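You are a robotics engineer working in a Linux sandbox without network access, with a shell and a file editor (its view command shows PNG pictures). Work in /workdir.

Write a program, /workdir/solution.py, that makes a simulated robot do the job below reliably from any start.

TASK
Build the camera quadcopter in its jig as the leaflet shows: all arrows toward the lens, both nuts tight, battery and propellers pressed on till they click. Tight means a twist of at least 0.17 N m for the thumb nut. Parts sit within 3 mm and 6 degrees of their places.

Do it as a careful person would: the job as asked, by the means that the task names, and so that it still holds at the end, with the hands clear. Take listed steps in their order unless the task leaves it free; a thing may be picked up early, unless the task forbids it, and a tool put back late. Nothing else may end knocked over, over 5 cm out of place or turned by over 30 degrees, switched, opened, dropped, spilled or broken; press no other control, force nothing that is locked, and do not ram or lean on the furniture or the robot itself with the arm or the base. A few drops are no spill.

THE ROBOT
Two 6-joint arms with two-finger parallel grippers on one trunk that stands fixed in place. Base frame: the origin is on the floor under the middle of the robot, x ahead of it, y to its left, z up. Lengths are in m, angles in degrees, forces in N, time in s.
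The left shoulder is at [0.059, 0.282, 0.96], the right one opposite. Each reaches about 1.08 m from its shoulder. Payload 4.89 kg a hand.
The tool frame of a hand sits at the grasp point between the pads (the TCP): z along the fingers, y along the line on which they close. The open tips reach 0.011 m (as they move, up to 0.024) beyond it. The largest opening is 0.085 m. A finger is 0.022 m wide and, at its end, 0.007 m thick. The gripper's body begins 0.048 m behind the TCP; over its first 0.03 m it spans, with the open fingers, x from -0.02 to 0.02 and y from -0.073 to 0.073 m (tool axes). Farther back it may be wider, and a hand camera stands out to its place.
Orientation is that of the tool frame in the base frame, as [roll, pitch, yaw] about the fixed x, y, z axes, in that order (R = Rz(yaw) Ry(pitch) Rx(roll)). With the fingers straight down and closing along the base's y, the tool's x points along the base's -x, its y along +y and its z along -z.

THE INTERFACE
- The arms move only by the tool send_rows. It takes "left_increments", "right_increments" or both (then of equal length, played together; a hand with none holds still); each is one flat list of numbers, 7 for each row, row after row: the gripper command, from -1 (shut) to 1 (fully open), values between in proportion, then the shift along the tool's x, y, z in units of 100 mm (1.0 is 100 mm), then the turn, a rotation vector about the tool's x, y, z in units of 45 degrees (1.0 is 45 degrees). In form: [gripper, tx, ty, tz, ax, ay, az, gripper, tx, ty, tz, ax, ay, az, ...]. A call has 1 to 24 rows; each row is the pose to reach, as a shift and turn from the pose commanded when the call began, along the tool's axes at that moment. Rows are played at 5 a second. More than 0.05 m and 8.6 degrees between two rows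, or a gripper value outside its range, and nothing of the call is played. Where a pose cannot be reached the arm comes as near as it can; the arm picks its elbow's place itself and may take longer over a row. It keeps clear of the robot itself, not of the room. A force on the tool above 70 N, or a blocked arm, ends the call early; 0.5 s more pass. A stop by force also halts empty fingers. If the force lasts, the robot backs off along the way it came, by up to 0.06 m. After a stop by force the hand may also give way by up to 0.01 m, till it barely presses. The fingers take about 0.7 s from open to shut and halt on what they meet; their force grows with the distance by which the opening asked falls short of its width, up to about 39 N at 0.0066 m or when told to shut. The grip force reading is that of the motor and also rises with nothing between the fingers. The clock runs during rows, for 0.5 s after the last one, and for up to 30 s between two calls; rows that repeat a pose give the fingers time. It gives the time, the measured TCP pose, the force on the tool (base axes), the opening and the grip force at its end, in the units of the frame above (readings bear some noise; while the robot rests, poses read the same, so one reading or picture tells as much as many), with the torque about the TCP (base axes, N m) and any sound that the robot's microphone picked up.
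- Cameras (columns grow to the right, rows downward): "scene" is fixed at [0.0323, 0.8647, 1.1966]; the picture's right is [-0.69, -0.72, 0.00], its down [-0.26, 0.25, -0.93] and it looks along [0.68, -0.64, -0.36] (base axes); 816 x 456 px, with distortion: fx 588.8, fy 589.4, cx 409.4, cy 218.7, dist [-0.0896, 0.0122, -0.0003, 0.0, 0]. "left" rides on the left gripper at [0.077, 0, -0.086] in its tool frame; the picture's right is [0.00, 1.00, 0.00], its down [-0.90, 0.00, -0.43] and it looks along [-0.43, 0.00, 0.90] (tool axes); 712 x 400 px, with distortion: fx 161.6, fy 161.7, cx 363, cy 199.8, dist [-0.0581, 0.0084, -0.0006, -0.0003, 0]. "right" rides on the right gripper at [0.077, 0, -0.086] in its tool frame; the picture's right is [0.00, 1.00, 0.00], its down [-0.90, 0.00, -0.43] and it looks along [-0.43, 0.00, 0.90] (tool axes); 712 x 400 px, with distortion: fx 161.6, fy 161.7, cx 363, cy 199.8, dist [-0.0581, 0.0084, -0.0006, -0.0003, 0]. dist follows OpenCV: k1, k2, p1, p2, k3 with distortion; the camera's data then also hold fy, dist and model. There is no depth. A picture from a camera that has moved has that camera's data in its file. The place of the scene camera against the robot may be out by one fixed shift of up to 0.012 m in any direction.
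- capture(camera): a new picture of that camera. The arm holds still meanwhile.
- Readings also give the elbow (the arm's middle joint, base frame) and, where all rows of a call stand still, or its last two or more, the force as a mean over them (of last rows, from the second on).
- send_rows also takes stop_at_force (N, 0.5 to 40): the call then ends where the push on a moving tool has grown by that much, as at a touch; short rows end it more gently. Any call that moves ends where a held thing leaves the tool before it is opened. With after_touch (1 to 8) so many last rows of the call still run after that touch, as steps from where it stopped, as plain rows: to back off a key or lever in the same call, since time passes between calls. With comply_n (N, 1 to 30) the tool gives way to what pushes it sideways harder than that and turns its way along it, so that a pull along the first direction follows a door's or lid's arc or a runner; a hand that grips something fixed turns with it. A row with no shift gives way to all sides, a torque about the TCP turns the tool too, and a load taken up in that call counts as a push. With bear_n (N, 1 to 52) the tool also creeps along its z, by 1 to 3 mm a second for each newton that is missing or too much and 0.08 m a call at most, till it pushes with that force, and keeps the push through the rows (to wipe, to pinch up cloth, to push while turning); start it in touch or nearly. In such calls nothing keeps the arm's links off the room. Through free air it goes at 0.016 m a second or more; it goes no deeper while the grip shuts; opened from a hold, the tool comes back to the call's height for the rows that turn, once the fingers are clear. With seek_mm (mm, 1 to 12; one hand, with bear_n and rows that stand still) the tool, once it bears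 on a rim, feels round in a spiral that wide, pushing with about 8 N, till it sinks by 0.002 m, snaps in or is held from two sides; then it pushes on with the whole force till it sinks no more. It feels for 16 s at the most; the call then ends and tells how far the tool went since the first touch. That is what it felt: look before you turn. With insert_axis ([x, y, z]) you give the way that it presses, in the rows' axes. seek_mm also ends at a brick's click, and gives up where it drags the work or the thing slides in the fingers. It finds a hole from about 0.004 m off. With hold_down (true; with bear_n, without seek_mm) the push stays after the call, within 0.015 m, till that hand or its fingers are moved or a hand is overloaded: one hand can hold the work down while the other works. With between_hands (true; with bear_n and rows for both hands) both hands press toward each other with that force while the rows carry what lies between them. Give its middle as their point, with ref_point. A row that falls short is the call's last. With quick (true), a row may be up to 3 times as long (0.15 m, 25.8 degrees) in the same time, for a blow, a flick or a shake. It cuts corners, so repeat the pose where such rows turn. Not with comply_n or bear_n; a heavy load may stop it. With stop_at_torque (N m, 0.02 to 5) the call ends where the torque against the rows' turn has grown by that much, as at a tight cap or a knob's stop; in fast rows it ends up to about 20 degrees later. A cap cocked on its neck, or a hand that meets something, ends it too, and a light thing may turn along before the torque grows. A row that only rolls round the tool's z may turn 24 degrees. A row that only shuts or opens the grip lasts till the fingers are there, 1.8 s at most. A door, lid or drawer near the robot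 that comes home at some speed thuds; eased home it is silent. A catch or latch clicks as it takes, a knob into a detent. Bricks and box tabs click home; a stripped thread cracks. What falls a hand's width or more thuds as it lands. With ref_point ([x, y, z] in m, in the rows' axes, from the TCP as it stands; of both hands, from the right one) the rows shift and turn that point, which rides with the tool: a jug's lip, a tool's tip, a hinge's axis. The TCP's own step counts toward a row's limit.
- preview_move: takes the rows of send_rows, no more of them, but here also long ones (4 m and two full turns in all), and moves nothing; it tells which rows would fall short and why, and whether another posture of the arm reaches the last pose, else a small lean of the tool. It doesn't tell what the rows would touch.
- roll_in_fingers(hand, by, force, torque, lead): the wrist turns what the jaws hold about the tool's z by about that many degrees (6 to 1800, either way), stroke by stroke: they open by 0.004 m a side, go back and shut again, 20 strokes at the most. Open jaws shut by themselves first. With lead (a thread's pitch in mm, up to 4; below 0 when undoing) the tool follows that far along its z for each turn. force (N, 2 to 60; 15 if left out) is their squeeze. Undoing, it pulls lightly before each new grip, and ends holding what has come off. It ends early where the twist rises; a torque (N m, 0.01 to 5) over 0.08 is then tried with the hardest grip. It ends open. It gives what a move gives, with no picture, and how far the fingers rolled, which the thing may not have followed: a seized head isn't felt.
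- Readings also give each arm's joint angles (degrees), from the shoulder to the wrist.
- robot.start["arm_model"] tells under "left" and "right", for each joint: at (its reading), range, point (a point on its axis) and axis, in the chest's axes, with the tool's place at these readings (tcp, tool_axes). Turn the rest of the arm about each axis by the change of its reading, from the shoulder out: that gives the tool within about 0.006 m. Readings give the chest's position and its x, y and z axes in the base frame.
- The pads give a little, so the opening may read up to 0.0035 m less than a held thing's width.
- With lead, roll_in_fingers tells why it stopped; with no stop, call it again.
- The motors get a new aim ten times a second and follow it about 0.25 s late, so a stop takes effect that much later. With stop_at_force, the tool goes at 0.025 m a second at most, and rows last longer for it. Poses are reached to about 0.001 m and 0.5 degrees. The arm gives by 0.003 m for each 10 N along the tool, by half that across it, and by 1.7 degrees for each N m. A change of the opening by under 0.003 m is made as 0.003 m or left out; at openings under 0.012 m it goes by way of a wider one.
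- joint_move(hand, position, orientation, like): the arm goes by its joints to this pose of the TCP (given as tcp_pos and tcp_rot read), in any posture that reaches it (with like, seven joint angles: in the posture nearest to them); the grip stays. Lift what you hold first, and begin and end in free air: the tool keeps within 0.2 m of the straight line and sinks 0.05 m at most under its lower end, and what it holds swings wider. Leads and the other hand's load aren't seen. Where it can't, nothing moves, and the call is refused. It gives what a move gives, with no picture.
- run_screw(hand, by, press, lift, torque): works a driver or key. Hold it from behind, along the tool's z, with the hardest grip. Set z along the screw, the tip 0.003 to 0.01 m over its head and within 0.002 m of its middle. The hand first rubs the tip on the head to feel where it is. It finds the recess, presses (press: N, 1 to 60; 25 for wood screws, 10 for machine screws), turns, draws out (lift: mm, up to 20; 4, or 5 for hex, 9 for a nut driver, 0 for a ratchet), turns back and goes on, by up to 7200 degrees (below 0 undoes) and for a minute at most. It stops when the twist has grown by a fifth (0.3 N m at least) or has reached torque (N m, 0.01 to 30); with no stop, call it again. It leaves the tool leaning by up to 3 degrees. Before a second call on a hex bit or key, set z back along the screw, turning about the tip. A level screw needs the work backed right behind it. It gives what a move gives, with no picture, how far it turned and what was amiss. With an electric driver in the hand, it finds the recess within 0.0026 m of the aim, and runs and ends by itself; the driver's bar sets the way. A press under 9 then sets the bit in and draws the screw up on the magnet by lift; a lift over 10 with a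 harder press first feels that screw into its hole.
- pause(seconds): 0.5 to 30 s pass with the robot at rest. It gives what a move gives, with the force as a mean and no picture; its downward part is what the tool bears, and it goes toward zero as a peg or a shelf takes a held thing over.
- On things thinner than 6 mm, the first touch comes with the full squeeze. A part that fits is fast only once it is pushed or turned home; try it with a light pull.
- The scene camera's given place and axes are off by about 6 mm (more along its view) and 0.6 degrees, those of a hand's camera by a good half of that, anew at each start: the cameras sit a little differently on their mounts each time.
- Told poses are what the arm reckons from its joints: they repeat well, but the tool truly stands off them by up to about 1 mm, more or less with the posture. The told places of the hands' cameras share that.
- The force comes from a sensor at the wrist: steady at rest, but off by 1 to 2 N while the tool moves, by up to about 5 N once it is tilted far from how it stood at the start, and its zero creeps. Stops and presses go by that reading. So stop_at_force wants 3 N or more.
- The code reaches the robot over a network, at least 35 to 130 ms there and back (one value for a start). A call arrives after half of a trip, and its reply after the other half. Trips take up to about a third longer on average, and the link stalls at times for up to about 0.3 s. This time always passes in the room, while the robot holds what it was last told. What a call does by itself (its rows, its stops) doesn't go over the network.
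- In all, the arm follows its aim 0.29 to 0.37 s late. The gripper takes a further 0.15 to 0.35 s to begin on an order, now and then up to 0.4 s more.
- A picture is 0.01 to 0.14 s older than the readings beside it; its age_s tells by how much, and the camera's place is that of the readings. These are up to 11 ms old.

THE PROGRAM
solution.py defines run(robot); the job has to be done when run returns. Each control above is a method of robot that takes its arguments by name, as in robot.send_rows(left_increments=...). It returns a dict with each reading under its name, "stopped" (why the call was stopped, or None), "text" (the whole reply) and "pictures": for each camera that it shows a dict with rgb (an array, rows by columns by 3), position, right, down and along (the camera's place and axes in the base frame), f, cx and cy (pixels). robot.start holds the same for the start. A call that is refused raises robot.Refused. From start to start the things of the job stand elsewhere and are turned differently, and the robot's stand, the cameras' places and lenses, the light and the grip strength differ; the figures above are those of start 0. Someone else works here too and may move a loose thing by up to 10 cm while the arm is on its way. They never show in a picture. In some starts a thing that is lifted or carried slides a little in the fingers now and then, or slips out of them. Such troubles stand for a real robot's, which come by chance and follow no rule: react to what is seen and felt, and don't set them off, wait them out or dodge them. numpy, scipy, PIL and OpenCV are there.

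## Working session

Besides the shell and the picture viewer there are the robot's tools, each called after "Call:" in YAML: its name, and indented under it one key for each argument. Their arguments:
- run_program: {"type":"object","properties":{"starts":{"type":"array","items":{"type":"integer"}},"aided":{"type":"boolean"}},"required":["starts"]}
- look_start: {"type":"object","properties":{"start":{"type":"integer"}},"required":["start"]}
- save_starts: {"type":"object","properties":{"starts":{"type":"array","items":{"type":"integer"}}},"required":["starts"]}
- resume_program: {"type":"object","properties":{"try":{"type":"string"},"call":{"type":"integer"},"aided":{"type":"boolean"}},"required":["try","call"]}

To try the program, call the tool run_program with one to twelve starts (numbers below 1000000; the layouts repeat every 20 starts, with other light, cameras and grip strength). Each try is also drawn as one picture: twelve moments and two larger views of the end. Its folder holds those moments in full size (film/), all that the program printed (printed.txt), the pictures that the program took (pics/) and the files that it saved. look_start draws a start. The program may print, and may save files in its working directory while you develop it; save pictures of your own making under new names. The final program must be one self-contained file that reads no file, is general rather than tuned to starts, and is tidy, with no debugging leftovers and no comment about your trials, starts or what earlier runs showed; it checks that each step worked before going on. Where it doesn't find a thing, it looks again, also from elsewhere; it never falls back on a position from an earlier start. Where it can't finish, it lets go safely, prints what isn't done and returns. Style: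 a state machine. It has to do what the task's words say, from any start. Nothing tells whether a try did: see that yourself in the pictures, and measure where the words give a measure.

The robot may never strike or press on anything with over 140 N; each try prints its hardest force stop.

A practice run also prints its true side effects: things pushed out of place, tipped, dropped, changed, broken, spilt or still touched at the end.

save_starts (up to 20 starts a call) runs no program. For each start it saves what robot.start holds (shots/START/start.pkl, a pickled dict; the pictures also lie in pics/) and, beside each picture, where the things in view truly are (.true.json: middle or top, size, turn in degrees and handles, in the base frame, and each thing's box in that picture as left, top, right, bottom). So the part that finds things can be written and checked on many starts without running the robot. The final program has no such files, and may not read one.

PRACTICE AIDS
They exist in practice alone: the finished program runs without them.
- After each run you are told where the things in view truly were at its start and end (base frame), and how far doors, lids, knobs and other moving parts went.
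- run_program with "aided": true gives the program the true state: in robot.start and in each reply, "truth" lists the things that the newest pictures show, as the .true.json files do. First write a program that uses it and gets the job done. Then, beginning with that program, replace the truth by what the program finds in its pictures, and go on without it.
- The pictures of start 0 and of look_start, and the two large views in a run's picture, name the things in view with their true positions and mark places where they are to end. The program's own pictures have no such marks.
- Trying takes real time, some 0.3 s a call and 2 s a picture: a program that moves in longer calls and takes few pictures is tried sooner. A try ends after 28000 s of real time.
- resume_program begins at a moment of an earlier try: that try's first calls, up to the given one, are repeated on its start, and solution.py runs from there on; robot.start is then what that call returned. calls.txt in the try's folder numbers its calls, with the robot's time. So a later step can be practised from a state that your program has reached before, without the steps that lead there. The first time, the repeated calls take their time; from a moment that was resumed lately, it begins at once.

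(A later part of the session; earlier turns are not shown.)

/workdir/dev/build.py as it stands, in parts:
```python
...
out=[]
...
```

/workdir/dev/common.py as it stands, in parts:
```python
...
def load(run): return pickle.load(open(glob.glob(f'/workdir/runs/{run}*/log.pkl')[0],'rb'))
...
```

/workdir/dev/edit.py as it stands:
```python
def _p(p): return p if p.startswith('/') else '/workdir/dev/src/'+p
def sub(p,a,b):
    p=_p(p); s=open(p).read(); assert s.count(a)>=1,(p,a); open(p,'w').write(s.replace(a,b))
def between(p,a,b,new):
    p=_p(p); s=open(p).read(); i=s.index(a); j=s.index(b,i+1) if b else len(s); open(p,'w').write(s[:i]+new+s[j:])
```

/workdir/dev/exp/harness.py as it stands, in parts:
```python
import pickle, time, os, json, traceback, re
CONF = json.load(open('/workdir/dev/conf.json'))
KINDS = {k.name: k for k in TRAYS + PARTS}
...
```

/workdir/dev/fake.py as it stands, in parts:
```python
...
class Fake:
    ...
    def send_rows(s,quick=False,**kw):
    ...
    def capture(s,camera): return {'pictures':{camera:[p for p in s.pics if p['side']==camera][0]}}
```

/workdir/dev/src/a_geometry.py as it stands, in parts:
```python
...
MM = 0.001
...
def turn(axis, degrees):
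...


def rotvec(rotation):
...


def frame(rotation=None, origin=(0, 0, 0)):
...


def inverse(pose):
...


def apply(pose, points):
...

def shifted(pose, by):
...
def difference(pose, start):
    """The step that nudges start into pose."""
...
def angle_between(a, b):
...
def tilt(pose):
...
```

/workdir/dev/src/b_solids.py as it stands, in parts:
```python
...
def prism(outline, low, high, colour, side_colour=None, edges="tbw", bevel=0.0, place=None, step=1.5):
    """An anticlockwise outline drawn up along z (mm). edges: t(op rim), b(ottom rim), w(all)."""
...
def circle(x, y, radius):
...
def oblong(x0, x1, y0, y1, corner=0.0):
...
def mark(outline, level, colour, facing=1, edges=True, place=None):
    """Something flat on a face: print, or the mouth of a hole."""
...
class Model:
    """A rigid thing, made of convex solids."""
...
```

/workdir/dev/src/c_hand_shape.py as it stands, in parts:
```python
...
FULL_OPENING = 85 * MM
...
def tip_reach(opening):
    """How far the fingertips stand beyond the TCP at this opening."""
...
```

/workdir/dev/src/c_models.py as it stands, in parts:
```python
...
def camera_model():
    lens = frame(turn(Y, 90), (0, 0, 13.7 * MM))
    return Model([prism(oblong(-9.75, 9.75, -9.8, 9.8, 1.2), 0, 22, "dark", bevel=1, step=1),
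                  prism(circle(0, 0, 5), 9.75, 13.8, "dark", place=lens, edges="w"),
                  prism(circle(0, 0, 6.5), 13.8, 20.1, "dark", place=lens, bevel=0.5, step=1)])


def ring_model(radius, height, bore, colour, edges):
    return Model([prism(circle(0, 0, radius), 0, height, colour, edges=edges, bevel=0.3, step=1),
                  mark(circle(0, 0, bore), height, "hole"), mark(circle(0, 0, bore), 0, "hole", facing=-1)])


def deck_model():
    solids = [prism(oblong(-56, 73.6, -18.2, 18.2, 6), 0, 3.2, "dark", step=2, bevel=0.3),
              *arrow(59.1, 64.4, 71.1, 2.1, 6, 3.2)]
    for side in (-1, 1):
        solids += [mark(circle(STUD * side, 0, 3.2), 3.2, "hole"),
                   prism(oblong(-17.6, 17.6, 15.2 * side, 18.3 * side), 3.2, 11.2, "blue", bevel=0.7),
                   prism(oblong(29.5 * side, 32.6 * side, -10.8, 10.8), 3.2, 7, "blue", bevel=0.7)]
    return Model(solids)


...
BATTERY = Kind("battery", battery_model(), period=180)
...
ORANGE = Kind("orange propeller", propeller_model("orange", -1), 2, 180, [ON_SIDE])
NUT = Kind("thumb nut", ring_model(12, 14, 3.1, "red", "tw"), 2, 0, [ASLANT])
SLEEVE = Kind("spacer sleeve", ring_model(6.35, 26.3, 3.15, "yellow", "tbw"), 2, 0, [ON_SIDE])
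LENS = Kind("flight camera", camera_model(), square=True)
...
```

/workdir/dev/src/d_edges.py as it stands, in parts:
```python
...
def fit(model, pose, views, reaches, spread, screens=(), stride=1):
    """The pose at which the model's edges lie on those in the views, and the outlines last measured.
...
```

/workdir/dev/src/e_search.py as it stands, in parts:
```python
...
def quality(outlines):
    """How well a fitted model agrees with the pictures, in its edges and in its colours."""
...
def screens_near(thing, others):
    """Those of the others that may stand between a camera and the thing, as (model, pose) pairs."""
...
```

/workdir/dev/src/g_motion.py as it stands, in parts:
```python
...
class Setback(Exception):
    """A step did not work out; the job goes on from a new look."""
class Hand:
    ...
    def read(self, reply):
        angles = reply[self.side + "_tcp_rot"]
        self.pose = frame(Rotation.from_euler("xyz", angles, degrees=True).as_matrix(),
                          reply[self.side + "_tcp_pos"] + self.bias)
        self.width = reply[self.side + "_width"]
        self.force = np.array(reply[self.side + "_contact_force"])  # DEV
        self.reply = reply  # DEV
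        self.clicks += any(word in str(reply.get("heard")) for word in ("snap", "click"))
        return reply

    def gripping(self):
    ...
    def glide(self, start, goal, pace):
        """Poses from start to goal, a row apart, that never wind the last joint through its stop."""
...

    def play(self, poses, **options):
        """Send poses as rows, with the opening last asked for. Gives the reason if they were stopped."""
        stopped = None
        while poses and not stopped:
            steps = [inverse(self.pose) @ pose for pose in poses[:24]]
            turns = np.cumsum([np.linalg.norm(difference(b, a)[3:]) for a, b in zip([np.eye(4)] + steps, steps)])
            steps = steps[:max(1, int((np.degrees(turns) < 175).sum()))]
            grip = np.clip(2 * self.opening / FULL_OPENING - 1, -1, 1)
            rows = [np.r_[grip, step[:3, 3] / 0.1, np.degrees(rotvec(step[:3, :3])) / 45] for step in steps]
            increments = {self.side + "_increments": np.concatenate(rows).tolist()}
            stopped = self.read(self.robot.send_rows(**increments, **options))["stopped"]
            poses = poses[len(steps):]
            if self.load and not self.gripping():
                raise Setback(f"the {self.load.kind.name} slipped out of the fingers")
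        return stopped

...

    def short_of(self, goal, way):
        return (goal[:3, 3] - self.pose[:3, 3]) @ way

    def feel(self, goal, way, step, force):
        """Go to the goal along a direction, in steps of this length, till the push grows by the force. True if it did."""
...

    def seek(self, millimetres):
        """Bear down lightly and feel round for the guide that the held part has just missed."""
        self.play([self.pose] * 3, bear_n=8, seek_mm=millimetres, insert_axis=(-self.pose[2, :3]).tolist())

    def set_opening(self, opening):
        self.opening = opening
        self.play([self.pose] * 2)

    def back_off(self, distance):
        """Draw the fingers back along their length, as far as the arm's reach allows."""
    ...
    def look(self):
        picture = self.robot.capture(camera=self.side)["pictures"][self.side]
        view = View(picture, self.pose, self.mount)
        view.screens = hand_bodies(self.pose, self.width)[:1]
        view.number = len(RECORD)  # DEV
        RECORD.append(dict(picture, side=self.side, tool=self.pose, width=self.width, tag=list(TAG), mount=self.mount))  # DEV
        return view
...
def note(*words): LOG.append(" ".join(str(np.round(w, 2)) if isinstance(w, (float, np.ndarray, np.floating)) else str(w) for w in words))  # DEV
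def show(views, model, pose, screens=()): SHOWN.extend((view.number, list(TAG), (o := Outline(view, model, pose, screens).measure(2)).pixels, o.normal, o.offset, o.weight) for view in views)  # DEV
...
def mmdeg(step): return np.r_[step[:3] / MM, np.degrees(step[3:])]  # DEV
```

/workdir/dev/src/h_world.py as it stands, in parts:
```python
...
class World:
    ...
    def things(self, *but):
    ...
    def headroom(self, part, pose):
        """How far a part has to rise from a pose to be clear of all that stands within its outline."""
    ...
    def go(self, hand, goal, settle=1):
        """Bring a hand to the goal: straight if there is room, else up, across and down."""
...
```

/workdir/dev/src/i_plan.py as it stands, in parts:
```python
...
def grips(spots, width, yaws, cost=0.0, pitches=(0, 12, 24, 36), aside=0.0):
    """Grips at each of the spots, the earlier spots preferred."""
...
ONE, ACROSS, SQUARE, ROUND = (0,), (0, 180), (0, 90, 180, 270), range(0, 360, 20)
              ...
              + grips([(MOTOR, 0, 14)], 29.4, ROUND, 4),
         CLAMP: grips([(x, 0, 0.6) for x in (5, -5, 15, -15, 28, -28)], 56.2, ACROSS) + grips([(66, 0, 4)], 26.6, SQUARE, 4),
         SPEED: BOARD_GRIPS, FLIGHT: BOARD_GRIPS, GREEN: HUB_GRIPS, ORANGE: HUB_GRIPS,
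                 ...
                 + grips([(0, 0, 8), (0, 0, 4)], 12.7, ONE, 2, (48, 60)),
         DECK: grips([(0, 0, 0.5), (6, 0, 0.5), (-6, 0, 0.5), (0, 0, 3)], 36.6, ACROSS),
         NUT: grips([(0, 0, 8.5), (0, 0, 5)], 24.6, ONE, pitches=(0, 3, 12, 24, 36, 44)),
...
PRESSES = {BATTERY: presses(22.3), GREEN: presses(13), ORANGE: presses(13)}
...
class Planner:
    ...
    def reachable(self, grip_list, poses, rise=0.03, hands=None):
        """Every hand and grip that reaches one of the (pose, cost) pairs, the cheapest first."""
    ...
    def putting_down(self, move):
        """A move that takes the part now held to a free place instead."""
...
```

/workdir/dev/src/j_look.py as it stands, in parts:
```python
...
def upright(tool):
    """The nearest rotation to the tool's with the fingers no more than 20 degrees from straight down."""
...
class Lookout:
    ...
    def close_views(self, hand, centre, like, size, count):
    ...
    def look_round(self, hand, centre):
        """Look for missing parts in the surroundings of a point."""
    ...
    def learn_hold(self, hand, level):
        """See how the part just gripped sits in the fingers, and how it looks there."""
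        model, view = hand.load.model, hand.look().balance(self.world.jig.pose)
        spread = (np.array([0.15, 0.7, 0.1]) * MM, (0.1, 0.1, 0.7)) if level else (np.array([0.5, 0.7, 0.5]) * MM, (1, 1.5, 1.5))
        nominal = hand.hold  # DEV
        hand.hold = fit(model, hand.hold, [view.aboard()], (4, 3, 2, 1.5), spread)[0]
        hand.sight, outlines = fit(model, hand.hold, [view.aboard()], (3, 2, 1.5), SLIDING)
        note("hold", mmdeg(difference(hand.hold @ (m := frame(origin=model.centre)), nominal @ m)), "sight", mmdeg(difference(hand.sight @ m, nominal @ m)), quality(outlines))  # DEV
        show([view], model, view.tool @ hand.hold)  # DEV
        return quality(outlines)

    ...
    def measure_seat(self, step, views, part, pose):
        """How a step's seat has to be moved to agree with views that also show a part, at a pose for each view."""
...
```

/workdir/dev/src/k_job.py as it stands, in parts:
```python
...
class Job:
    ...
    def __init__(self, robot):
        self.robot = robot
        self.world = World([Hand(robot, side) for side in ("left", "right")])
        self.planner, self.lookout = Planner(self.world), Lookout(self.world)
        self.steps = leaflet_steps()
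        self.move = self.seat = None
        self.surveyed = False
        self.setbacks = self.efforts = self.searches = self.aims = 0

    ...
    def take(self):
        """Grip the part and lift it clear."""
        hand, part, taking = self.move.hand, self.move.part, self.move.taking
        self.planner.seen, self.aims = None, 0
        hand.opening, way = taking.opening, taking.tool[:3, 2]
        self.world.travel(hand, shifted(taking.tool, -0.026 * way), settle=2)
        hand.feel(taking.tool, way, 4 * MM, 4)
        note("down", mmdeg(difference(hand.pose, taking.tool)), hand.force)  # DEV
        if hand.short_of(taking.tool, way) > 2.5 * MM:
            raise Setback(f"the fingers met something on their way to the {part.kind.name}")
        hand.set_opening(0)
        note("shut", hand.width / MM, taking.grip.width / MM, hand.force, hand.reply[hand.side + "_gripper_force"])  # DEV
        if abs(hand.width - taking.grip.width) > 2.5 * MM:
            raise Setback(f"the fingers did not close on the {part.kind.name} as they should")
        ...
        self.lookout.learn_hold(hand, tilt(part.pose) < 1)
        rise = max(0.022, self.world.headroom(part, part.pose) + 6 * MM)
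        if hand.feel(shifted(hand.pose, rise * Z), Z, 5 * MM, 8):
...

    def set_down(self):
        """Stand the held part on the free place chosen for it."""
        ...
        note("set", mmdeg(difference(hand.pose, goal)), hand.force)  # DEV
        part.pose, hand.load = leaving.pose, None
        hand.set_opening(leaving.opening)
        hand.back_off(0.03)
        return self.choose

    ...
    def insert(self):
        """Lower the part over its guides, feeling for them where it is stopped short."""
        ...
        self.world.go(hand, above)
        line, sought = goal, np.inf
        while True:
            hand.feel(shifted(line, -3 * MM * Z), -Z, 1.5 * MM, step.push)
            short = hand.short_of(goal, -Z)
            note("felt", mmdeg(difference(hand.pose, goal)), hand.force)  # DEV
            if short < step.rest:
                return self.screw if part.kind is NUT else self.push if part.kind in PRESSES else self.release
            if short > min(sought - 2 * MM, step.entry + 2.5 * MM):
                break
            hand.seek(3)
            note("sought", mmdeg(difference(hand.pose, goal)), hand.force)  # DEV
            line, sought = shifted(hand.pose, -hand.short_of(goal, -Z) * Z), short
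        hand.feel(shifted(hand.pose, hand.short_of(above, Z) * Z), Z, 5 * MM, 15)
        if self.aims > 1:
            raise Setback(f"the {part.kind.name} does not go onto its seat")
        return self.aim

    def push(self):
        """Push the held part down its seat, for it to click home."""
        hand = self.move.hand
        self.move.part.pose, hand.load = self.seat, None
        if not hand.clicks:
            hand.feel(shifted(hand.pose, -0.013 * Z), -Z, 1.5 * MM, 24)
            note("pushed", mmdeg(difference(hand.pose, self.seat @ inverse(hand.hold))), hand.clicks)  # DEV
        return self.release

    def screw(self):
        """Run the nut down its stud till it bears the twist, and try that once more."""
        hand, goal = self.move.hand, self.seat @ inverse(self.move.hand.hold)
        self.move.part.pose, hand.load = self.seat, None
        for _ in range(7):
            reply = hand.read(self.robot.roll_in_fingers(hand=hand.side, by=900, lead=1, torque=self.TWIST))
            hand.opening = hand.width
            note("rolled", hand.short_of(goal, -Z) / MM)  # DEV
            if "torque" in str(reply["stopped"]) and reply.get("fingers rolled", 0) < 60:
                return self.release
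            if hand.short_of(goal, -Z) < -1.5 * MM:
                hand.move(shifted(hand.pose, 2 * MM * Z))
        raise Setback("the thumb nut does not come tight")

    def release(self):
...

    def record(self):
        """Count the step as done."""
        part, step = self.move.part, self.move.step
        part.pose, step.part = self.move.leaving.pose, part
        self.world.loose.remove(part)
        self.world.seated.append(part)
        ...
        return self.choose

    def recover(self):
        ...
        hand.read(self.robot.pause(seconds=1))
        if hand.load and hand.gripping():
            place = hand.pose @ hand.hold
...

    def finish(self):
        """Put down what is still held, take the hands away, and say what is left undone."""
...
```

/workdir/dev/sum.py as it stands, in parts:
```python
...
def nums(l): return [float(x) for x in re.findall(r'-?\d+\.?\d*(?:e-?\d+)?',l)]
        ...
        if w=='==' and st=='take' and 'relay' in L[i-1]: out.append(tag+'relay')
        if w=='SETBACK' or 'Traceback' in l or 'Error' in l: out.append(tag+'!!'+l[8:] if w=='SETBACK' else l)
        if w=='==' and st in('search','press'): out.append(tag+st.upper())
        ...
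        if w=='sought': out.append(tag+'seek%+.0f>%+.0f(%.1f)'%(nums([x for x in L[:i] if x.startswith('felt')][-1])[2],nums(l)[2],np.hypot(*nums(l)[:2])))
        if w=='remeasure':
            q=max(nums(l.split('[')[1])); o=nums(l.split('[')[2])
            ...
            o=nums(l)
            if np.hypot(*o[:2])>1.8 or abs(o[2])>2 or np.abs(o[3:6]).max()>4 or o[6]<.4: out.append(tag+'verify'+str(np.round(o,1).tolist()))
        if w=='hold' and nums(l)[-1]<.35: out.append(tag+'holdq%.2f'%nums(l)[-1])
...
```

View /tmp/a.png

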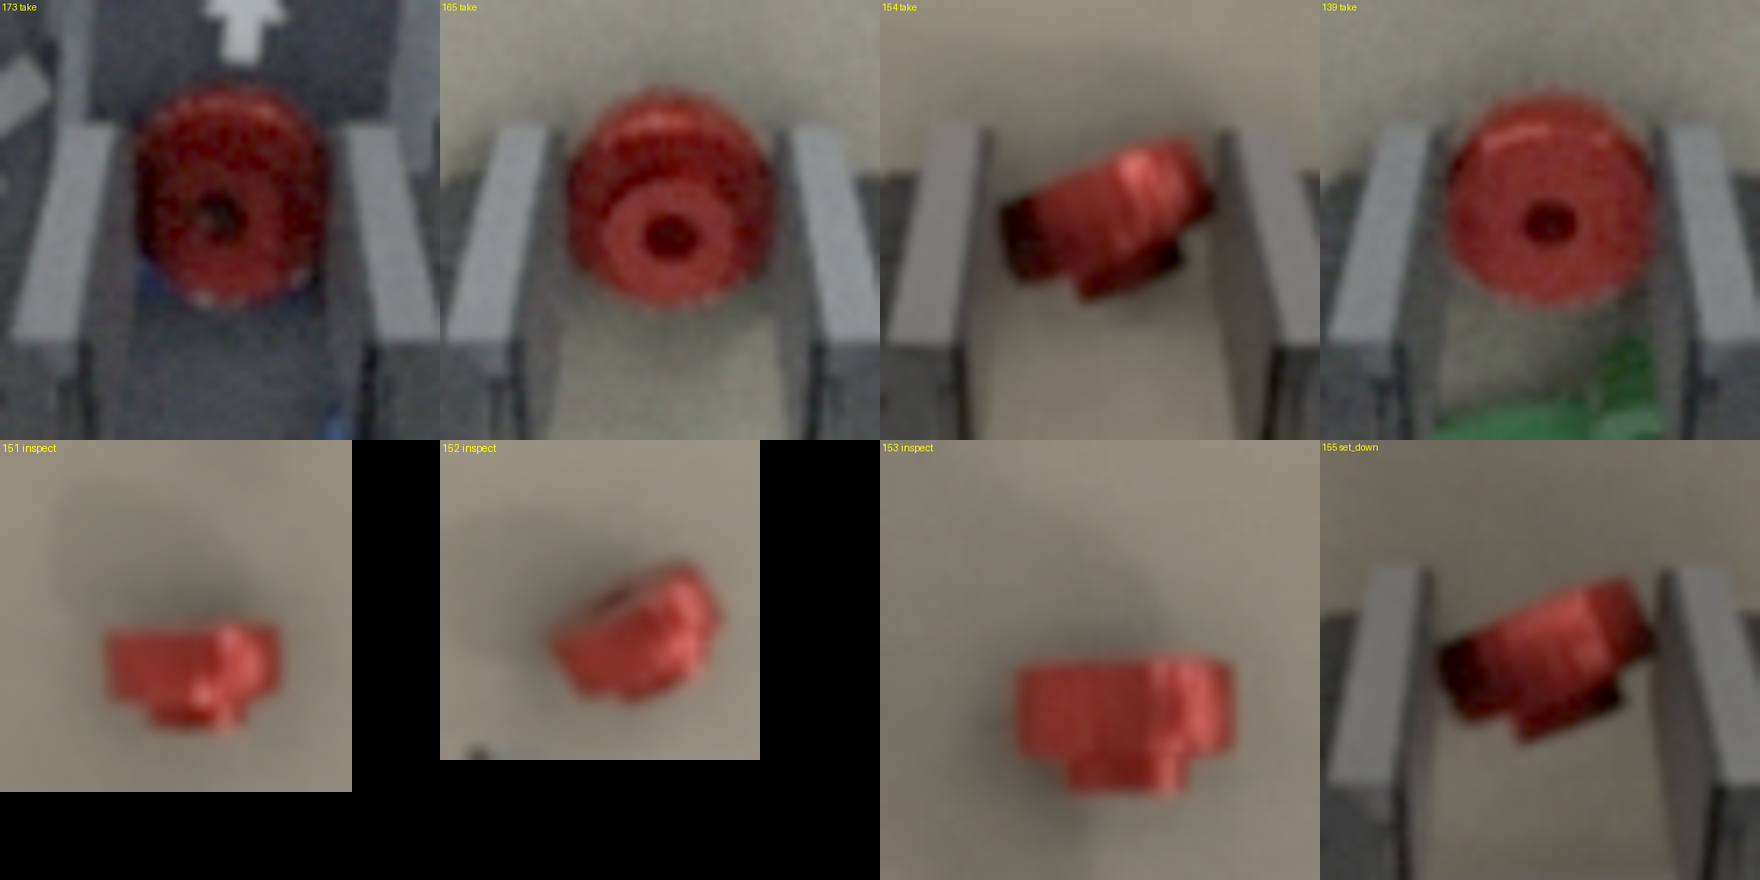

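```bash
cd /workdir && cat > /tmp/e.py <<'EOF'
import sys; sys.path.insert(0,'/workdir/dev')
from edit import *
# models
between('c_models.py','def ring_model','def deck_model','''def sleeve_model():
    return Model([prism(circle(0, 0, 6.35), 0, 26.3, "yellow", bevel=0.3, step=1),
                  mark(circle(0, 0, 3.15), 26.3, "hole"), mark(circle(0, 0, 3.15), 0, "hole", facing=-1)])


def nut_model():
    return Model([prism(circle(0, 0, 12), 4, 14, "red", bevel=0.3, step=1), prism(circle(0, 0, 7), 0, 4, "red", edges="bw", step=1),
                  mark(circle(0, 0, 3.1), 14, "hole"), mark(circle(0, 0, 3.1), 0, "hole", facing=-1)])


''')
sub('c_models.py','ring_model(12, 14, 3.1, "red", "tw")','nut_model()')
sub('c_models.py','ring_model(6.35, 26.3, 3.15, "yellow", "tbw")','sleeve_model()')
sub('c_models.py','''    return Model([prism(oblong(-9.75, 9.75, -9.8, 9.8, 1.2), 0, 22, "dark", bevel=1, step=1),
''','''    return Model([prism(oblong(-9.75, 9.75, -9.8, 9.8, 1.2), 0, 22, "dark", bevel=1, step=1),
                  mark([(-2.9, -7), (2.7, -5.6), (2.7, 4.4), (0.5, 6.7), (-2.9, 6.7)], 22, "white"),
''')
sub('j_look.py','spread = (np.array([0.15, 0.7, 0.1]) * MM, (0.1, 0.1, 0.7)) if level else (np.array([0.5, 0.7, 0.5]) * MM, (1, 1.5, 1.5))',
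 'spread = (np.array([0.15, 0.3, 0.1]) * MM, (0.1, 0.1, 0.5)) if level else (np.array([0.5, 0.3, 0.5]) * MM, (1, 1.5, 1.5))')
# hand
sub('g_motion.py','''        self.clicks += any(word in str(reply.get("heard")) for word in ("snap", "click"))
        return reply
''','''        return self.listen(reply)

    def listen(self, reply):
        self.clicks += any(word in str(reply.get("heard")) for word in ("snap", "click"))
        return reply
''')
sub('g_motion.py','picture = self.robot.capture(camera=self.side)["pictures"][self.side]','picture = self.listen(self.robot.capture(camera=self.side))["pictures"][self.side]')
between('g_motion.py','    def play(self','    def short_of','''    def send(self, steps, **options):
        """Send steps from the pose last commanded, with the opening last asked for. Gives the reason for a stop."""
        grip = np.clip(2 * self.opening / FULL_OPENING - 1, -1, 1)
        rows = [np.r_[grip, step[:3, 3] / 0.1, np.degrees(rotvec(step[:3, :3])) / 45] for step in steps]
        return self.read(self.robot.send_rows(**{self.side + "_increments": np.concatenate(rows).tolist()}, **options))["stopped"]

    def play(self, poses, **options):
        """Go through the poses, a row for each. Gives the reason if the hand was stopped or held back."""
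        stopped = None
        while poses and not stopped:
            steps = [inverse(self.pose) @ pose for pose in poses[:24]]
            turns = np.cumsum([np.linalg.norm(difference(b, a)[3:]) for a, b in zip([np.eye(4)] + steps, steps)])
            steps = steps[:max(1, int((np.degrees(turns) < 175).sum()))]
            stopped = self.send(steps, **options)
            lag, poses = apply(inverse(self.pose), poses[len(steps) - 1][:3, 3]), poses[len(steps):]
            if not stopped and "bear_n" not in options and np.linalg.norm(lag) > 2.5 * MM:
                self.send([frame(origin=-lag * share) for share in np.linspace(0, 1, 2 + int(np.linalg.norm(lag) / 0.04))[1:]])
                stopped = "held back"
            if self.load and not self.gripping():
                raise Setback(f"the {self.load.kind.name} slipped out of the fingers")
        return stopped

    def move(self, *goals, pace=1.0, settle=1):
        """Go through free air by way of the goals."""
        poses, start = [], self.pose
        for goal in goals:
            poses += self.glide(start, goal, pace) if np.abs(goal - start).max() > 1e-6 else []
            start = goal
        stopped = self.play(poses + [start] * settle, quick=pace > 1)
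        if stopped and "left the tool" in stopped and len(goals) == 1:
            stopped = self.play(self.glide(self.pose, start, 1) + [start] * settle)
        if stopped and np.linalg.norm(self.pose[:3, 3] - start[:3, 3]) > 4 * MM:
            raise Setback(f"the {self.side} hand did not get where it was sent ({stopped})")

''')
between('g_motion.py','    def seek(self','    def set_opening','''    def bear(self, force, **options):
        """Push straight down with a steady force."""
        self.play([self.pose] * 3, bear_n=force, **options)

    def seek(self, millimetres):
        """Bear down lightly and feel round for the guide that the held part has just missed."""
        self.bear(8, seek_mm=millimetres, insert_axis=(-self.pose[2, :3]).tolist())

''')
sub('g_motion.py','''    def bear(self, force, **options):
        """Push straight down with a steady force."""
        self.play([self.pose] * 3, bear_n=force, **options)

    def seek(self, millimetres):
        """Bear down lightly and feel round for the guide that the held part has just missed."""
        self.bear(8, seek_mm=millimetres, insert_axis=(-self.pose[2, :3]).tolist())
''','''    def seek(self, millimetres):
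        """Bear down lightly and feel round for the guide that the held part has just missed."""
        self.play([self.pose] * 3, bear_n=8, seek_mm=millimetres, insert_axis=(-self.pose[2, :3]).tolist())
''')
# job
between('k_job.py','        rise = max(0.022','    def set_down','''        gripped, rise = hand.pose, max(0.022, self.world.headroom(part, part.pose) + 6 * MM)
        if hand.feel(shifted(gripped, rise * Z), Z, 5 * MM, 6):
            hand.feel(gripped, -Z, 2 * MM, 6)
            self.let_go(taking.opening)
            raise Setback(f"the {part.kind.name} did not come up freely")
        return self.aim if self.move.step else self.set_down

    def let_go(self, opening):
        hand = self.move.hand
        hand.load = None
        if hand.opening < opening:
            hand.set_opening(opening)
        hand.back_off(0.03)

''')
sub('k_job.py','''        part.pose, hand.load = leaving.pose, None
        hand.set_opening(leaving.opening)
        hand.back_off(0.03)
''','''        part.pose = leaving.pose
        self.let_go(leaving.opening)
''')
between('k_job.py','        line, sought = goal, np.inf','    def record','''        line, sought = goal, np.inf
        while True:
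            hand.feel(shifted(line, -3 * MM * Z), -Z, 1.5 * MM, step.push)
            if step.rest < hand.short_of(goal, -Z) < step.rest + 4 * MM:
                note("first", mmdeg(difference(hand.pose, goal)), hand.force)  # DEV
                hand.feel(shifted(line, -3 * MM * Z), -Z, 0.7 * MM, step.push + 3)
            short = hand.short_of(goal, -Z)
            note("felt", mmdeg(difference(hand.pose, goal)), hand.force)  # DEV
            if short < step.rest:
                part.pose, hand.load, self.mounted = self.seat, None, True
                self.fast, self.fastenings = part.kind is not NUT and part.kind not in PRESSES, 0
                return self.release if self.fast else self.screw if part.kind is NUT else self.push
            if short > min(sought - 2 * MM, step.entry + 2.5 * MM):
                break
            hand.seek(3)
            note("sought", mmdeg(difference(hand.pose, goal)), hand.force)  # DEV
            line, sought = shifted(hand.pose, -hand.short_of(goal, -Z) * Z), short
        hand.feel(shifted(hand.pose, hand.short_of(above, Z) * Z), Z, 5 * MM, 15)
        if self.aims > 1:
            raise Setback(f"the {part.kind.name} does not go onto its seat")
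        return self.aim

    def push(self):
        """Push the part down its seat while it is still in the fingers, for it to click home."""
        hand = self.move.hand
        if not hand.clicks:
            hand.feel(shifted(hand.pose, -0.016 * Z), -Z, 1.5 * MM, 26)
            note("pushed", mmdeg(difference(hand.pose, self.seat @ inverse(hand.hold))), hand.clicks)  # DEV
        return self.release

    def screw(self):
        """Run the nut down its stud till it bears the twist, and try that once more."""
        hand = self.move.hand
        spot = np.r_[hand.pose[:2, 3], self.seat[2, 3] + 8.3 * MM + tip_reach(24 * MM)]
        for _ in range(10):
            reply = hand.read(self.robot.roll_in_fingers(hand=hand.side, by=420, lead=1, torque=self.TWIST))
            note("rolled", (hand.pose[:3, 3] - spot) / MM, hand.width / MM, hand.force, tilt(hand.pose))  # DEV
            hand.opening, why = max(hand.width, 30 * MM), str(reply["stopped"])
            self.fast = "torque" in why and reply.get("fingers rolled", 0) < 45
            if self.fast or "nothing" in why:
                break
            if np.linalg.norm(hand.pose[:3, 3] - spot) > 0.8 * MM:
                hand.move(frame(hand.pose[:3, :3], spot))
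        return self.release

    def release(self):
        """Let go of the part on its seat."""
        self.let_go(max(self.move.leaving.opening, self.move.hand.width + 3 * MM * (self.move.part.kind is NUT)))
        return self.verify

    def verify(self):
        """See that the part is on its seat, and fast if it has to be. If it isn't there, it counts as loose again."""
        hand, part, step = self.move.hand, self.move.part, self.move.step
        views = self.lookout.close_views(hand, part.centre, upright(hand.pose), min(part.model.radius, 0.04), 2)
        self.seat = self.lookout.measure_seat(step, views, part, lambda view: part.pose) @ self.move.leaving.pose
        screens, middle = screens_near(part, self.world.things()), frame(origin=part.model.centre)
        pose, outlines = fit(part.model, self.seat, views, (5, 4, 3, 2, 1.5), (3 * MM, 4), screens)
        off = difference(pose @ middle, self.seat @ middle)
        note("verify", mmdeg(off), quality(outlines))  # DEV
        show(views, part.model, pose, screens)  # DEV
        if part.kind in PRESSES and hand.clicks or part.kind is NUT and self.fast:
            return self.record
        if quality(outlines) < 0.25:
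            self.mounted = False
            self.world.loose.remove(part)
            self.lookout.look_round(hand, part.centre)
            raise Setback(f"the {part.kind.name} is not to be seen on its seat")
        if np.linalg.norm(off[:2]) > 3 * MM or off[2] > step.rest + 2 * MM or tilt(pose) > 7:
            part.pose, self.mounted = pose, False
            raise Setback(f"the {part.kind.name} does not sit on its seat")
        if self.fast:
            return self.record
        self.fastenings += 1
        if self.fastenings > 3:
            print(f"The {part.kind.name} is on its seat, but gave no sign of being fast.")
            return self.record
        return self.regrip if part.kind is NUT else self.press

    def regrip(self):
        """Bring the open fingers down round the nut on its stud."""
        hand, leaving = self.move.hand, self.move.leaving
        hand.opening, goal = 32 * MM, self.seat @ leaving.grip.tool
        self.world.go(hand, shifted(goal, 0.025 * Z), settle=2)
        if hand.feel(goal, -Z, 3 * MM, 4) and hand.short_of(goal, -Z) > 3 * MM:
            raise Setback("the fingers met something on their way to the thumb nut")
        return self.screw

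    def press(self):
        """Press the part home with the fingertips, till it clicks."""
        hand, part, planner = self.move.hand, self.move.part, self.planner
        poses = [(self.seat @ frame(turn(Z, yaw)), 0) for yaw in part.kind.spins]
        accesses = planner.reachable(PRESSES[part.kind], poses, 0.02, [hand])
        for access in accesses:
            access.cost += access.grip.cost + angle_between(access.tool[:3, 0], hand.pose[:3, 0]) / 90
        pressing = min(accesses, key=lambda access: access.cost, default=None)
        if not pressing:
            raise Setback(f"the {part.kind.name} can't be pressed from here")
        hand.opening = pressing.grip.width
        self.world.go(hand, shifted(pressing.tool, 0.016 * Z), settle=2)
        for force in (26, 38):
            if not hand.clicks:
                hand.feel(shifted(pressing.tool, -0.017 * Z), -Z, 1.5 * MM, force)
                note("pressed", force, mmdeg(difference(hand.pose, pressing.tool)), hand.force, hand.clicks, hand.width / MM)  # DEV
        proud = hand.short_of(pressing.tool, -Z)
        hand.move(shifted(pressing.tool, 0.02 * Z))
        if not hand.clicks and part.kind is BATTERY and proud > 2.5 * MM:
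            part.pose, self.mounted = shifted(self.seat, proud * Z), False
            raise Setback("the battery does not go down between its clips")
        return self.record if hand.clicks else self.verify

''')
sub('k_job.py','''        part.pose, step.part = self.move.leaving.pose, part
''','''        part.pose, step.part, self.mounted = self.move.leaving.pose, part, False
''')
sub('k_job.py','''        self.surveyed = False
        self.setbacks = self.efforts = self.searches = self.aims = 0''','''        self.surveyed = self.mounted = self.fast = False
        self.setbacks = self.efforts = self.searches = self.aims = self.fastenings = self.put_downs = 0''')
sub('k_job.py','self.planner.seen, self.aims = None, 0','self.planner.seen, self.aims, self.put_downs = None, 0, 0')
between('k_job.py','        if hand.load and hand.gripping():','    def finish','''        if hand.load and hand.gripping() and self.put_downs < 2:
            self.put_downs += 1
            self.move = self.planner.putting_down(self.move) or self.move
            if not self.move.step:
                return self.set_down
        lost, hand.load = hand.load, None
        if hand.opening == 0:
            hand.set_opening(max(hand.width + 5 * MM, self.move.taking.opening))
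        if hand.pose[2, 3] < world.table + 0.12:
            hand.back_off(0.03)
        if lost:
            world.loose.remove(part)
            self.lookout.look_round(hand, hand.pose[:3, 3])
        return self.verify if self.mounted else self.choose

''')
sub('/workdir/dev/sum.py',"        if w=='remeasure':","""        if w=='first': out.append(tag+'first%+.1f>%+.1f'%(nums(l)[2],nums(next(x for x in L[i:] if x.startswith(('felt','SETB'))))[2]))
        if w=='==' and st=='regrip': out.append(tag+'REGRIP')
        if w=='remeasure':""")
sub('/workdir/dev/sum.py',"'!!'+l[8:]","'!!'+l[8:].replace('the ','').replace('did not get where it was sent','NOTTHERE')[:70]")
sub('/workdir/dev/sum.py',"o[6]<.4:","o[6]<.33:")
EOF
python /tmp/e.py && python dev/build.py dev/exp/harness.py && awk '/choose clamp/{f=1} f' runs/013_start64/log.txt | cut -c1-170 | head -34; python dev/t_fit.py 2>&1 | head -5; cat dev/t_fit.py | head -30
```

```text
2057 lines
choose clamp plate fit left 4.52 0 [ 0.76 -0.03  0.76] [0.79 0.1  0.79]
== inspect t=269 call=170 cpu=22
remeasure clamp plate 3 [0.7] [ 0.03 -0.58 -0.03  0.4   0.24  0.08] 10.9
== choose t=276 call=176 cpu=23
choose clamp plate fit left 2.15 0 [ 0.76 -0.03  0.76] [0.78 0.1  0.79]
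== take t=276 call=176 cpu=23
down [ 0.16  0.35  0.23  0.11 -0.06  0.07] [-0.3 -0.6  0. ]
shut 34.0 56.2 [-2.5  1.3 10.9] 36.1
SETBACK the fingers did not close on the clamp plate as they should
== recover t=283 call=179 cpu=23
   > 180 pause {'seconds': 1} 
== choose t=288 call=182 cpu=23
CHECKPOINT 182 seated 4
choose clamp plate fit left 4.15 0 [ 0.76 -0.03  0.76] [0.78 0.1  0.79]
== inspect t=288 call=182 cpu=23
remeasure clamp plate 3 [0.74] [ 0.28 -1.08 -0.27  0.4   0.03 -3.64] 10.7
== choose t=293 call=188 cpu=23
choose clamp plate fit left 2.1 0 [ 0.76 -0.03  0.76] [0.78 0.1  0.79]
== take t=293 call=188 cpu=23
down [ 0.45 -0.2  -0.03  0.22  0.06 -0.15] [ 0.5 -0.5  0.4]
shut 56.1 56.2 [ 0.5 -0.5  0.7] 35.5
hold [ 0.42 -0.51 -0.36  0.94 -0.24  0.17] sight [ 0.63 -0.5  -0.6   0.96 -0.26  0.18] 0.6
== aim t=302 call=193 cpu=23
slide [-0.23  0.05 -0.51  0.    0.71  0.01] px 0.51 [0.59 0.49 0.49 0.5  0.4  0.34 0.4  0.42 0.49]
seat [-0.31 -0.22  0.08  0.    0.    0.24] 0.57
== insert t=307 call=197 cpu=24
   > 199 send_rows {'stop_at_force': 4} stopped in row 14 (left hand): F
felt [-9.000e-02  3.000e-02  3.327e+01  6.000e-02 -7.000e-02 -5.000e-02] [ 1.  -0.2  2. ]
   > 200 send_rows {'bear_n': 8, 'seek_mm': 3} the left tool went since the first touch: [-0.0005, -0.0006, -0.0328] | stopped in row 3 (left hand): it sank and bears aga
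sought [-0.49 -0.47  0.37  0.56  0.53  0.14] [ 0.9 -0.4  1.7]
   > 201 send_rows {'stop_at_force': 4} stopped in row 3 (left hand): F
felt [-0.39 -0.47  0.37  0.56  0.53  0.14] [ 0.7 -0.2  1.5]
== release t=318 call=201 cpu=24
== verify t=321 call=203 cpu=24
Traceback (most recent call last):
AttributeError: '_idat' object has no attribute 'fileno'
"""offline: seat and verify fits on a recorded full run"""
import sys; sys.path[:0]=['/workdir/dev']
from common import *
import d_edges
from j_look import *
import re
KINDS={k.name:k for k in TRAYS+PARTS}
def episodes(run):
    d=glob.glob(f'/workdir/runs/{run}*/')[0]; R=pickle.load(open(d+'log.pkl','rb'))
    cks=[pickle.load(open(f,'rb')) for f in sorted(glob.glob(d+'ck*.pkl'),key=lambda f:int(re.findall(r'ck(\d+)',f)[0]))]
    last=cks[-1]; jig=Thing(JIG,last['jig']); steps=leaflet_steps(); groups=[]
    for c in R:
        if c['tag'][0] in('aim','verify'):
            if not groups or (c['tag'][0]=='aim' and groups[-1]['verify']): groups.append(dict(aim=[],verify=[]))
            groups[-1][c['tag'][0]].append(c)
    seated=[]
    for st,g,(n,T,q) in zip(steps,groups,last['seated']):
        base=(st.carrier.part.pose if st.carrier else jig.pose)@st.seat
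        base=frame(turn(Z,min((heading(base)+y for y in st.turns),key=lambda h:abs(wrap(h-heading(T))))),base[:3,3])
        part=Thing(st.kind.model,base,st.kind)
        V={k:[mkview(c,c['mount']).balance(jig.pose) for c in v] for k,v in g.items()}
        yield st,part,jig,list(seated),V
        seated.append(part); st.part=part
if __name__=='__main__':
  np.set_printoptions(precision=1,suppress=True,linewidth=200,formatter={'float':lambda x:f'{x:5.1f}'})
  ims=[]
  for run in sys.argv[1:]:
    for st,part,jig,seated,V in episodes(run):
        txt=''
        for n in (20,8):
```

```bash
cd /workdir && cat > /tmp/e.py <<'EOF'
import sys; sys.path.insert(0,'/workdir/dev')
from edit import *
sub('i_plan.py','''grips([(x, 0, 0.6) for x in (5, -5, 15, -15, 28, -28)], 56.2, ACROSS) + grips''','''grips([(x, 0, low) for x in (3, -3, 15, -15, 28, -28) for low in (-3, 0.6)], 56.2, ACROSS)
                + grips''')
sub('i_plan.py','''grips([(0, 0, 0.5), (6, 0, 0.5), (-6, 0, 0.5), (0, 0, 3)], 36.6, ACROSS)''','''grips([(0, 0, -2.5), (0, 0, 0.5), (6, 0, 0.5), (-6, 0, 0.5), (0, 0, 3)], 36.6, ACROSS)''')
EOF
python /tmp/e.py && python dev/build.py dev/exp/harness.py
(python dev/detect.py 46 49 45 50 | cut -c1-260)
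```

```text
2058 lines
46 10s pro:, pla:, har:, mot:,,,, cla:, top:, bat:, spe:, fli:50, gre:,, ora:,, thu:,, spa:MISSING, fli:,
49 9s pro:, pla:52, har:, mot:,,,, cla:, top:, bat:, spe:, fli:, gre:,, ora:,, thu:,, spa:,47, fli:,
45 9s pro:, pla:52, har:, mot:,,,, cla:, top:, bat:, spe:, fli:, gre:,, ora:,, thu:,, spa:,, fli:,
50 14s pro:, pla:48, har:, mot:,,,, cla:, top:, bat:54, spe:51, fli:, gre:,, ora:,, thu:,, spa:,53, fli:,
```

Call:
run_program:
  starts: [65,69,70,74]

```text
start 65: the program ran to its end; ended at 409 s after 265 calls; force stops 0; side effects: none; picture: runs/014_start65/film.png
truly, at the start (base frame, m): motor arm middle [0.66, 0.301, 0.762], turned 5.0 degrees; motor arm middle [0.62, 0.401, 0.762], turned -169.0 degrees; motor arm middle [0.708, 0.224, 0.762], turned -3.0 degrees; motor arm middle [0.639, 0.569, 0.762], turned -41.0 degrees; clamp plate middle [0.861, -0.064, 0.765], turned -43.0 degrees; speed controller middle [0.642, 0.014, 0.744], turned 31.0 degrees; flight controller middle [0.788, -0.251, 0.744], turned -140.0 degrees; flight camera middle [0.708, -0.065, 0.751], turned -51.0 degrees; spacer sleeve middle [0.769, -0.31, 0.753], turned -49.0 degrees; spacer sleeve middle [0.704, -0.021, 0.753], turned 162.0 degrees; top deck middle [0.827, -0.171, 0.758], turned -92.0 degrees; green propeller middle [0.943, 0.443, 0.746], turned 8.0 degrees; orange propeller middle [0.769, 0.542, 0.746], turned 35.0 degrees; green propeller middle [0.793, 0.324, 0.754], turned -161.0 degrees; orange propeller middle [0.713, 0.41, 0.746], turned 88.0 degrees; thumb nut middle [0.668, -0.4, 0.747], turned 49.0 degrees
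truly, at the end (base frame, m): motor arm middle [0.827, 0.049, 0.78], turned -48.0 degrees; motor arm middle [0.729, 0.053, 0.78], turned -138.0 degrees; motor arm middle [0.73, 0.15, 0.78], turned 135.0 degrees; motor arm middle [0.829, 0.149, 0.78], turned 45.0 degrees; clamp plate middle [0.767, 0.1, 0.78], turned -90.0 degrees; speed controller middle [0.642, 0.014, 0.744], turned 31.0 degrees; flight controller middle [0.788, -0.251, 0.744], turned -140.0 degrees; flight camera middle [0.708, -0.065, 0.751], turned -51.0 degrees; spacer sleeve middle [0.769, -0.31, 0.753], turned -49.0 degrees; spacer sleeve middle [0.704, -0.021, 0.753], turned 162.0 degrees; top deck middle [0.827, -0.171, 0.758], turned -92.0 degrees; green propeller middle [0.943, 0.443, 0.746], turned 8.0 degrees; orange propeller middle [0.769, 0.542, 0.746], turned 35.0 degrees; green propeller middle [0.793, 0.324, 0.754], turned -161.0 degrees; orange propeller middle [0.713, 0.41, 0.746], turned 88.0 degrees; thumb nut middle [0.668, -0.4, 0.747], turned 49.0 degrees
Setback in inspect: the right hand did not get where it was sent (held back)
Setback in insert: the clamp plate slipped out of the fingers
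Setback in search: the right hand did not get where it was sent (held back)
The right hand stays where it is: the right hand did not get where it was sent (held back)
Not fitted: clamp plate, speed controller, flight camera, flight controller, spacer sleeve, spacer sleeve, top deck, thumb nut, thumb nut, battery, orange propeller, green propeller, orange propeller, green propeller
real 354 cpu 38 seated 4

start 69: the program ran to its end; ended at 1360 s after 670 calls; force stops 0; side effects: none; picture: runs/014_start69/film.png
truly, at the start (base frame, m): motor arm middle [0.466, 0.006, 0.762], turned 95.0 degrees; motor arm middle [0.567, 0.218, 0.762], turned -175.0 degrees; motor arm middle [0.685, 0.39, 0.762], turned 21.0 degrees; motor arm middle [0.553, 0.319, 0.762], turned -4.0 degrees; clamp plate middle [0.711, -0.429, 0.752], turned -30.0 degrees; speed controller middle [0.855, -0.323, 0.744], turned -84.0 degrees; flight controller middle [0.498, -0.206, 0.744], turned -85.0 degrees; flight camera middle [0.612, 0.14, 0.751], turned -155.0 degrees; spacer sleeve middle [0.69, -0.212, 0.757], turned 31.0 degrees; spacer sleeve middle [0.768, -0.133, 0.753], turned -94.0 degrees; top deck middle [0.676, -0.312, 0.758], turned -90.0 degrees; green propeller middle [0.816, 0.271, 0.746], turned 69.0 degrees; orange propeller middle [0.592, 0.026, 0.752], turned 31.0 degrees; green propeller middle [0.743, 0.03, 0.748], turned -121.0 degrees; orange propeller middle [0.467, 0.27, 0.746], turned 179.0 degrees; thumb nut middle [0.552, -0.292, 0.751], turned -27.0 degrees
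truly, at the end (base frame, m): motor arm middle [0.581, -0.001, 0.78], turned 135.0 degrees; motor arm middle [0.582, -0.099, 0.78], turned -134.0 degrees; motor arm middle [0.679, -0.001, 0.78], turned 45.0 degrees; motor arm middle [0.68, -0.098, 0.78], turned -44.0 degrees; clamp plate middle [0.618, -0.05, 0.78], turned -90.0 degrees; speed controller middle [0.63, -0.049, 0.776], turned -90.0 degrees; flight controller middle [0.63, -0.049, 0.785], turned -90.0 degrees; flight camera middle [0.559, -0.05, 0.783], turned -90.0 degrees; spacer sleeve middle [0.586, -0.05, 0.785], turned -30.0 degrees; spacer sleeve middle [0.674, -0.049, 0.785], turned -77.0 degrees; top deck middle [0.621, -0.049, 0.803], turned -90.0 degrees; green propeller middle [0.709, -0.126, 0.794], turned -42.0 degrees; orange propeller middle [0.554, -0.128, 0.794], turned 43.0 degrees; green propeller middle [0.743, 0.03, 0.748], turned -121.0 degrees; orange propeller middle [0.707, 0.028, 0.794], turned -137.0 degrees; thumb nut middle [0.586, -0.05, 0.808], turned -73.0 degrees
Setback in inspect: the left hand did not get where it was sent (held back)
Setback in inspect: the left hand did not get where it was sent (held back)
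Setback in aim: the green propeller slipped out of the fingers
Setback in aim: the green propeller slipped out of the fingers
Setback in inspect: the left hand did not get where it was sent (held back)
The right hand stays where it is: the right hand did not get where it was sent (held back)
Not fitted: green propeller
real 1457 cpu 44 seated 17

start 70: the program ran to its end; ended at 1233 s after 533 calls; force stops 0; side effects: none; picture: runs/014_start70/film.png
truly, at the start (base frame, m): motor arm middle [0.521, 0.035, 0.762], turned 12.0 degrees; motor arm middle [0.547, 0.287, 0.762], turned 28.0 degrees; motor arm middle [0.529, 0.412, 0.762], turned 7.0 degrees; motor arm middle [0.65, 0.486, 0.762], turned 75.0 degrees; clamp plate middle [0.737, -0.273, 0.752], turned 18.0 degrees; speed controller middle [0.567, -0.366, 0.744], turned -32.0 degrees; flight controller middle [0.889, -0.179, 0.744], turned -69.0 degrees; flight camera middle [0.547, 0.195, 0.751], turned -169.0 degrees; spacer sleeve middle [0.561, -0.35, 0.762], turned 22.0 degrees; spacer sleeve middle [0.626, -0.053, 0.753], turned -84.0 degrees; top deck middle [0.726, -0.162, 0.758], turned -90.0 degrees; green propeller middle [0.764, 0.534, 0.746], turned 107.0 degrees; orange propeller middle [0.689, 0.209, 0.748], turned -164.0 degrees; green propeller middle [0.797, 0.349, 0.749], turned 10.0 degrees; orange propeller middle [0.727, -0.024, 0.749], turned 107.0 degrees; thumb nut middle [0.502, -0.047, 0.747], turned 142.0 degrees
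truly, at the end (base frame, m): motor arm middle [0.729, 0.149, 0.78], turned 45.0 degrees; motor arm middle [0.73, 0.051, 0.78], turned -44.0 degrees; motor arm middle [0.632, 0.05, 0.78], turned -134.0 degrees; motor arm middle [0.631, 0.149, 0.78], turned 135.0 degrees; clamp plate middle [0.668, 0.101, 0.78], turned -90.0 degrees; speed controller middle [0.681, 0.101, 0.776], turned -91.0 degrees; flight controller middle [0.681, 0.101, 0.785], turned -91.0 degrees; flight camera middle [0.61, 0.101, 0.783], turned -91.0 degrees; top deck middle [0.671, 0.1, 0.803], turned -90.0 degrees; green propeller middle [0.759, 0.023, 0.794], turned -42.0 degrees; orange propeller middle [0.758, 0.177, 0.794], turned -137.0 degrees; green propeller middle [0.603, 0.178, 0.794], turned -44.0 degrees; orange propeller middle [0.604, 0.021, 0.794], turned 44.0 degrees; thumb nut middle [0.636, 0.1, 0.808], turned 90.0 degrees; thumb nut middle [0.724, 0.1, 0.807], turned 156.0 degrees; yellow battery middle [0.681, 0.1, 0.811], turned 90.0 degrees
Setback in inspect: the right hand did not get where it was sent (held back)
Setback in inspect: the right hand did not get where it was sent (held back)
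Setback in inspect: the right hand did not get where it was sent (held back)
Setback in inspect: the right hand did not get where it was sent (held back)
Setback in inspect: the right hand did not get where it was sent (held back)
The quadcopter is built.
real 1386 cpu 36 seated 18

start 74: the program ran to its end; ended at 444 s after 309 calls; force stops 0; side effects: none; picture: runs/014_start74/film.png
truly, at the start (base frame, m): motor arm middle [0.686, 0.114, 0.762], turned 15.0 degrees; motor arm middle [0.642, 0.227, 0.762], turned -178.0 degrees; motor arm middle [0.92, 0.479, 0.762], turned -117.0 degrees; motor arm middle [0.633, 0.338, 0.762], turned -30.0 degrees; clamp plate middle [0.822, -0.126, 0.762], turned 73.0 degrees; speed controller middle [0.636, -0.395, 0.744], turned -121.0 degrees; flight controller middle [0.786, -0.376, 0.744], turned -144.0 degrees; flight camera middle [0.641, 0.044, 0.751], turned 82.0 degrees; spacer sleeve middle [0.623, -0.135, 0.753], turned 117.0 degrees; spacer sleeve middle [0.596, -0.082, 0.753], turned 112.0 degrees; top deck middle [0.851, -0.274, 0.758], turned -88.0 degrees; green propeller middle [0.846, 0.128, 0.746], turned 16.0 degrees; orange propeller middle [0.575, 0.137, 0.746], turned -117.0 degrees; green propeller middle [0.758, 0.3, 0.746], turned 107.0 degrees; orange propeller middle [0.986, 0.32, 0.746], turned -161.0 degrees; thumb nut middle [0.695, -0.353, 0.747], turned 70.0 degrees
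truly, at the end (base frame, m): motor arm middle [0.731, 0.049, 0.78], turned 135.0 degrees; motor arm middle [0.731, -0.049, 0.78], turned -135.0 degrees; motor arm middle [0.829, 0.05, 0.78], turned 45.0 degrees; motor arm middle [0.829, -0.049, 0.78], turned -45.0 degrees; clamp plate middle [0.769, 0.0, 0.78], turned -89.0 degrees; speed controller middle [0.636, -0.395, 0.744], turned -121.0 degrees; flight controller middle [0.786, -0.376, 0.744], turned -144.0 degrees; flight camera middle [0.596, -0.045, 0.751], turned 82.0 degrees; spacer sleeve middle [0.623, -0.135, 0.753], turned 117.0 degrees; spacer sleeve middle [0.596, -0.082, 0.753], turned 112.0 degrees; top deck middle [0.851, -0.274, 0.758], turned -88.0 degrees; green propeller middle [0.846, 0.128, 0.746], turned 16.0 degrees; orange propeller middle [0.575, 0.137, 0.746], turned -117.0 degrees; green propeller middle [0.758, 0.3, 0.746], turned 107.0 degrees; orange propeller middle [0.986, 0.32, 0.746], turned -161.0 degrees; thumb nut middle [0.695, -0.353, 0.747], turned 70.0 degrees
Setback in survey: the right hand did not get where it was sent (held back)
Setback in insert: the clamp plate slipped out of the fingers
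Setback in search: the left hand did not get where it was sent (held back)
Not fitted: clamp plate, speed controller, flight camera, flight controller, spacer sleeve, spacer sleeve, top deck, thumb nut, thumb nut, battery, orange propeller, green propeller, orange propeller, green propeller
real 402 cpu 51 seated 4
```

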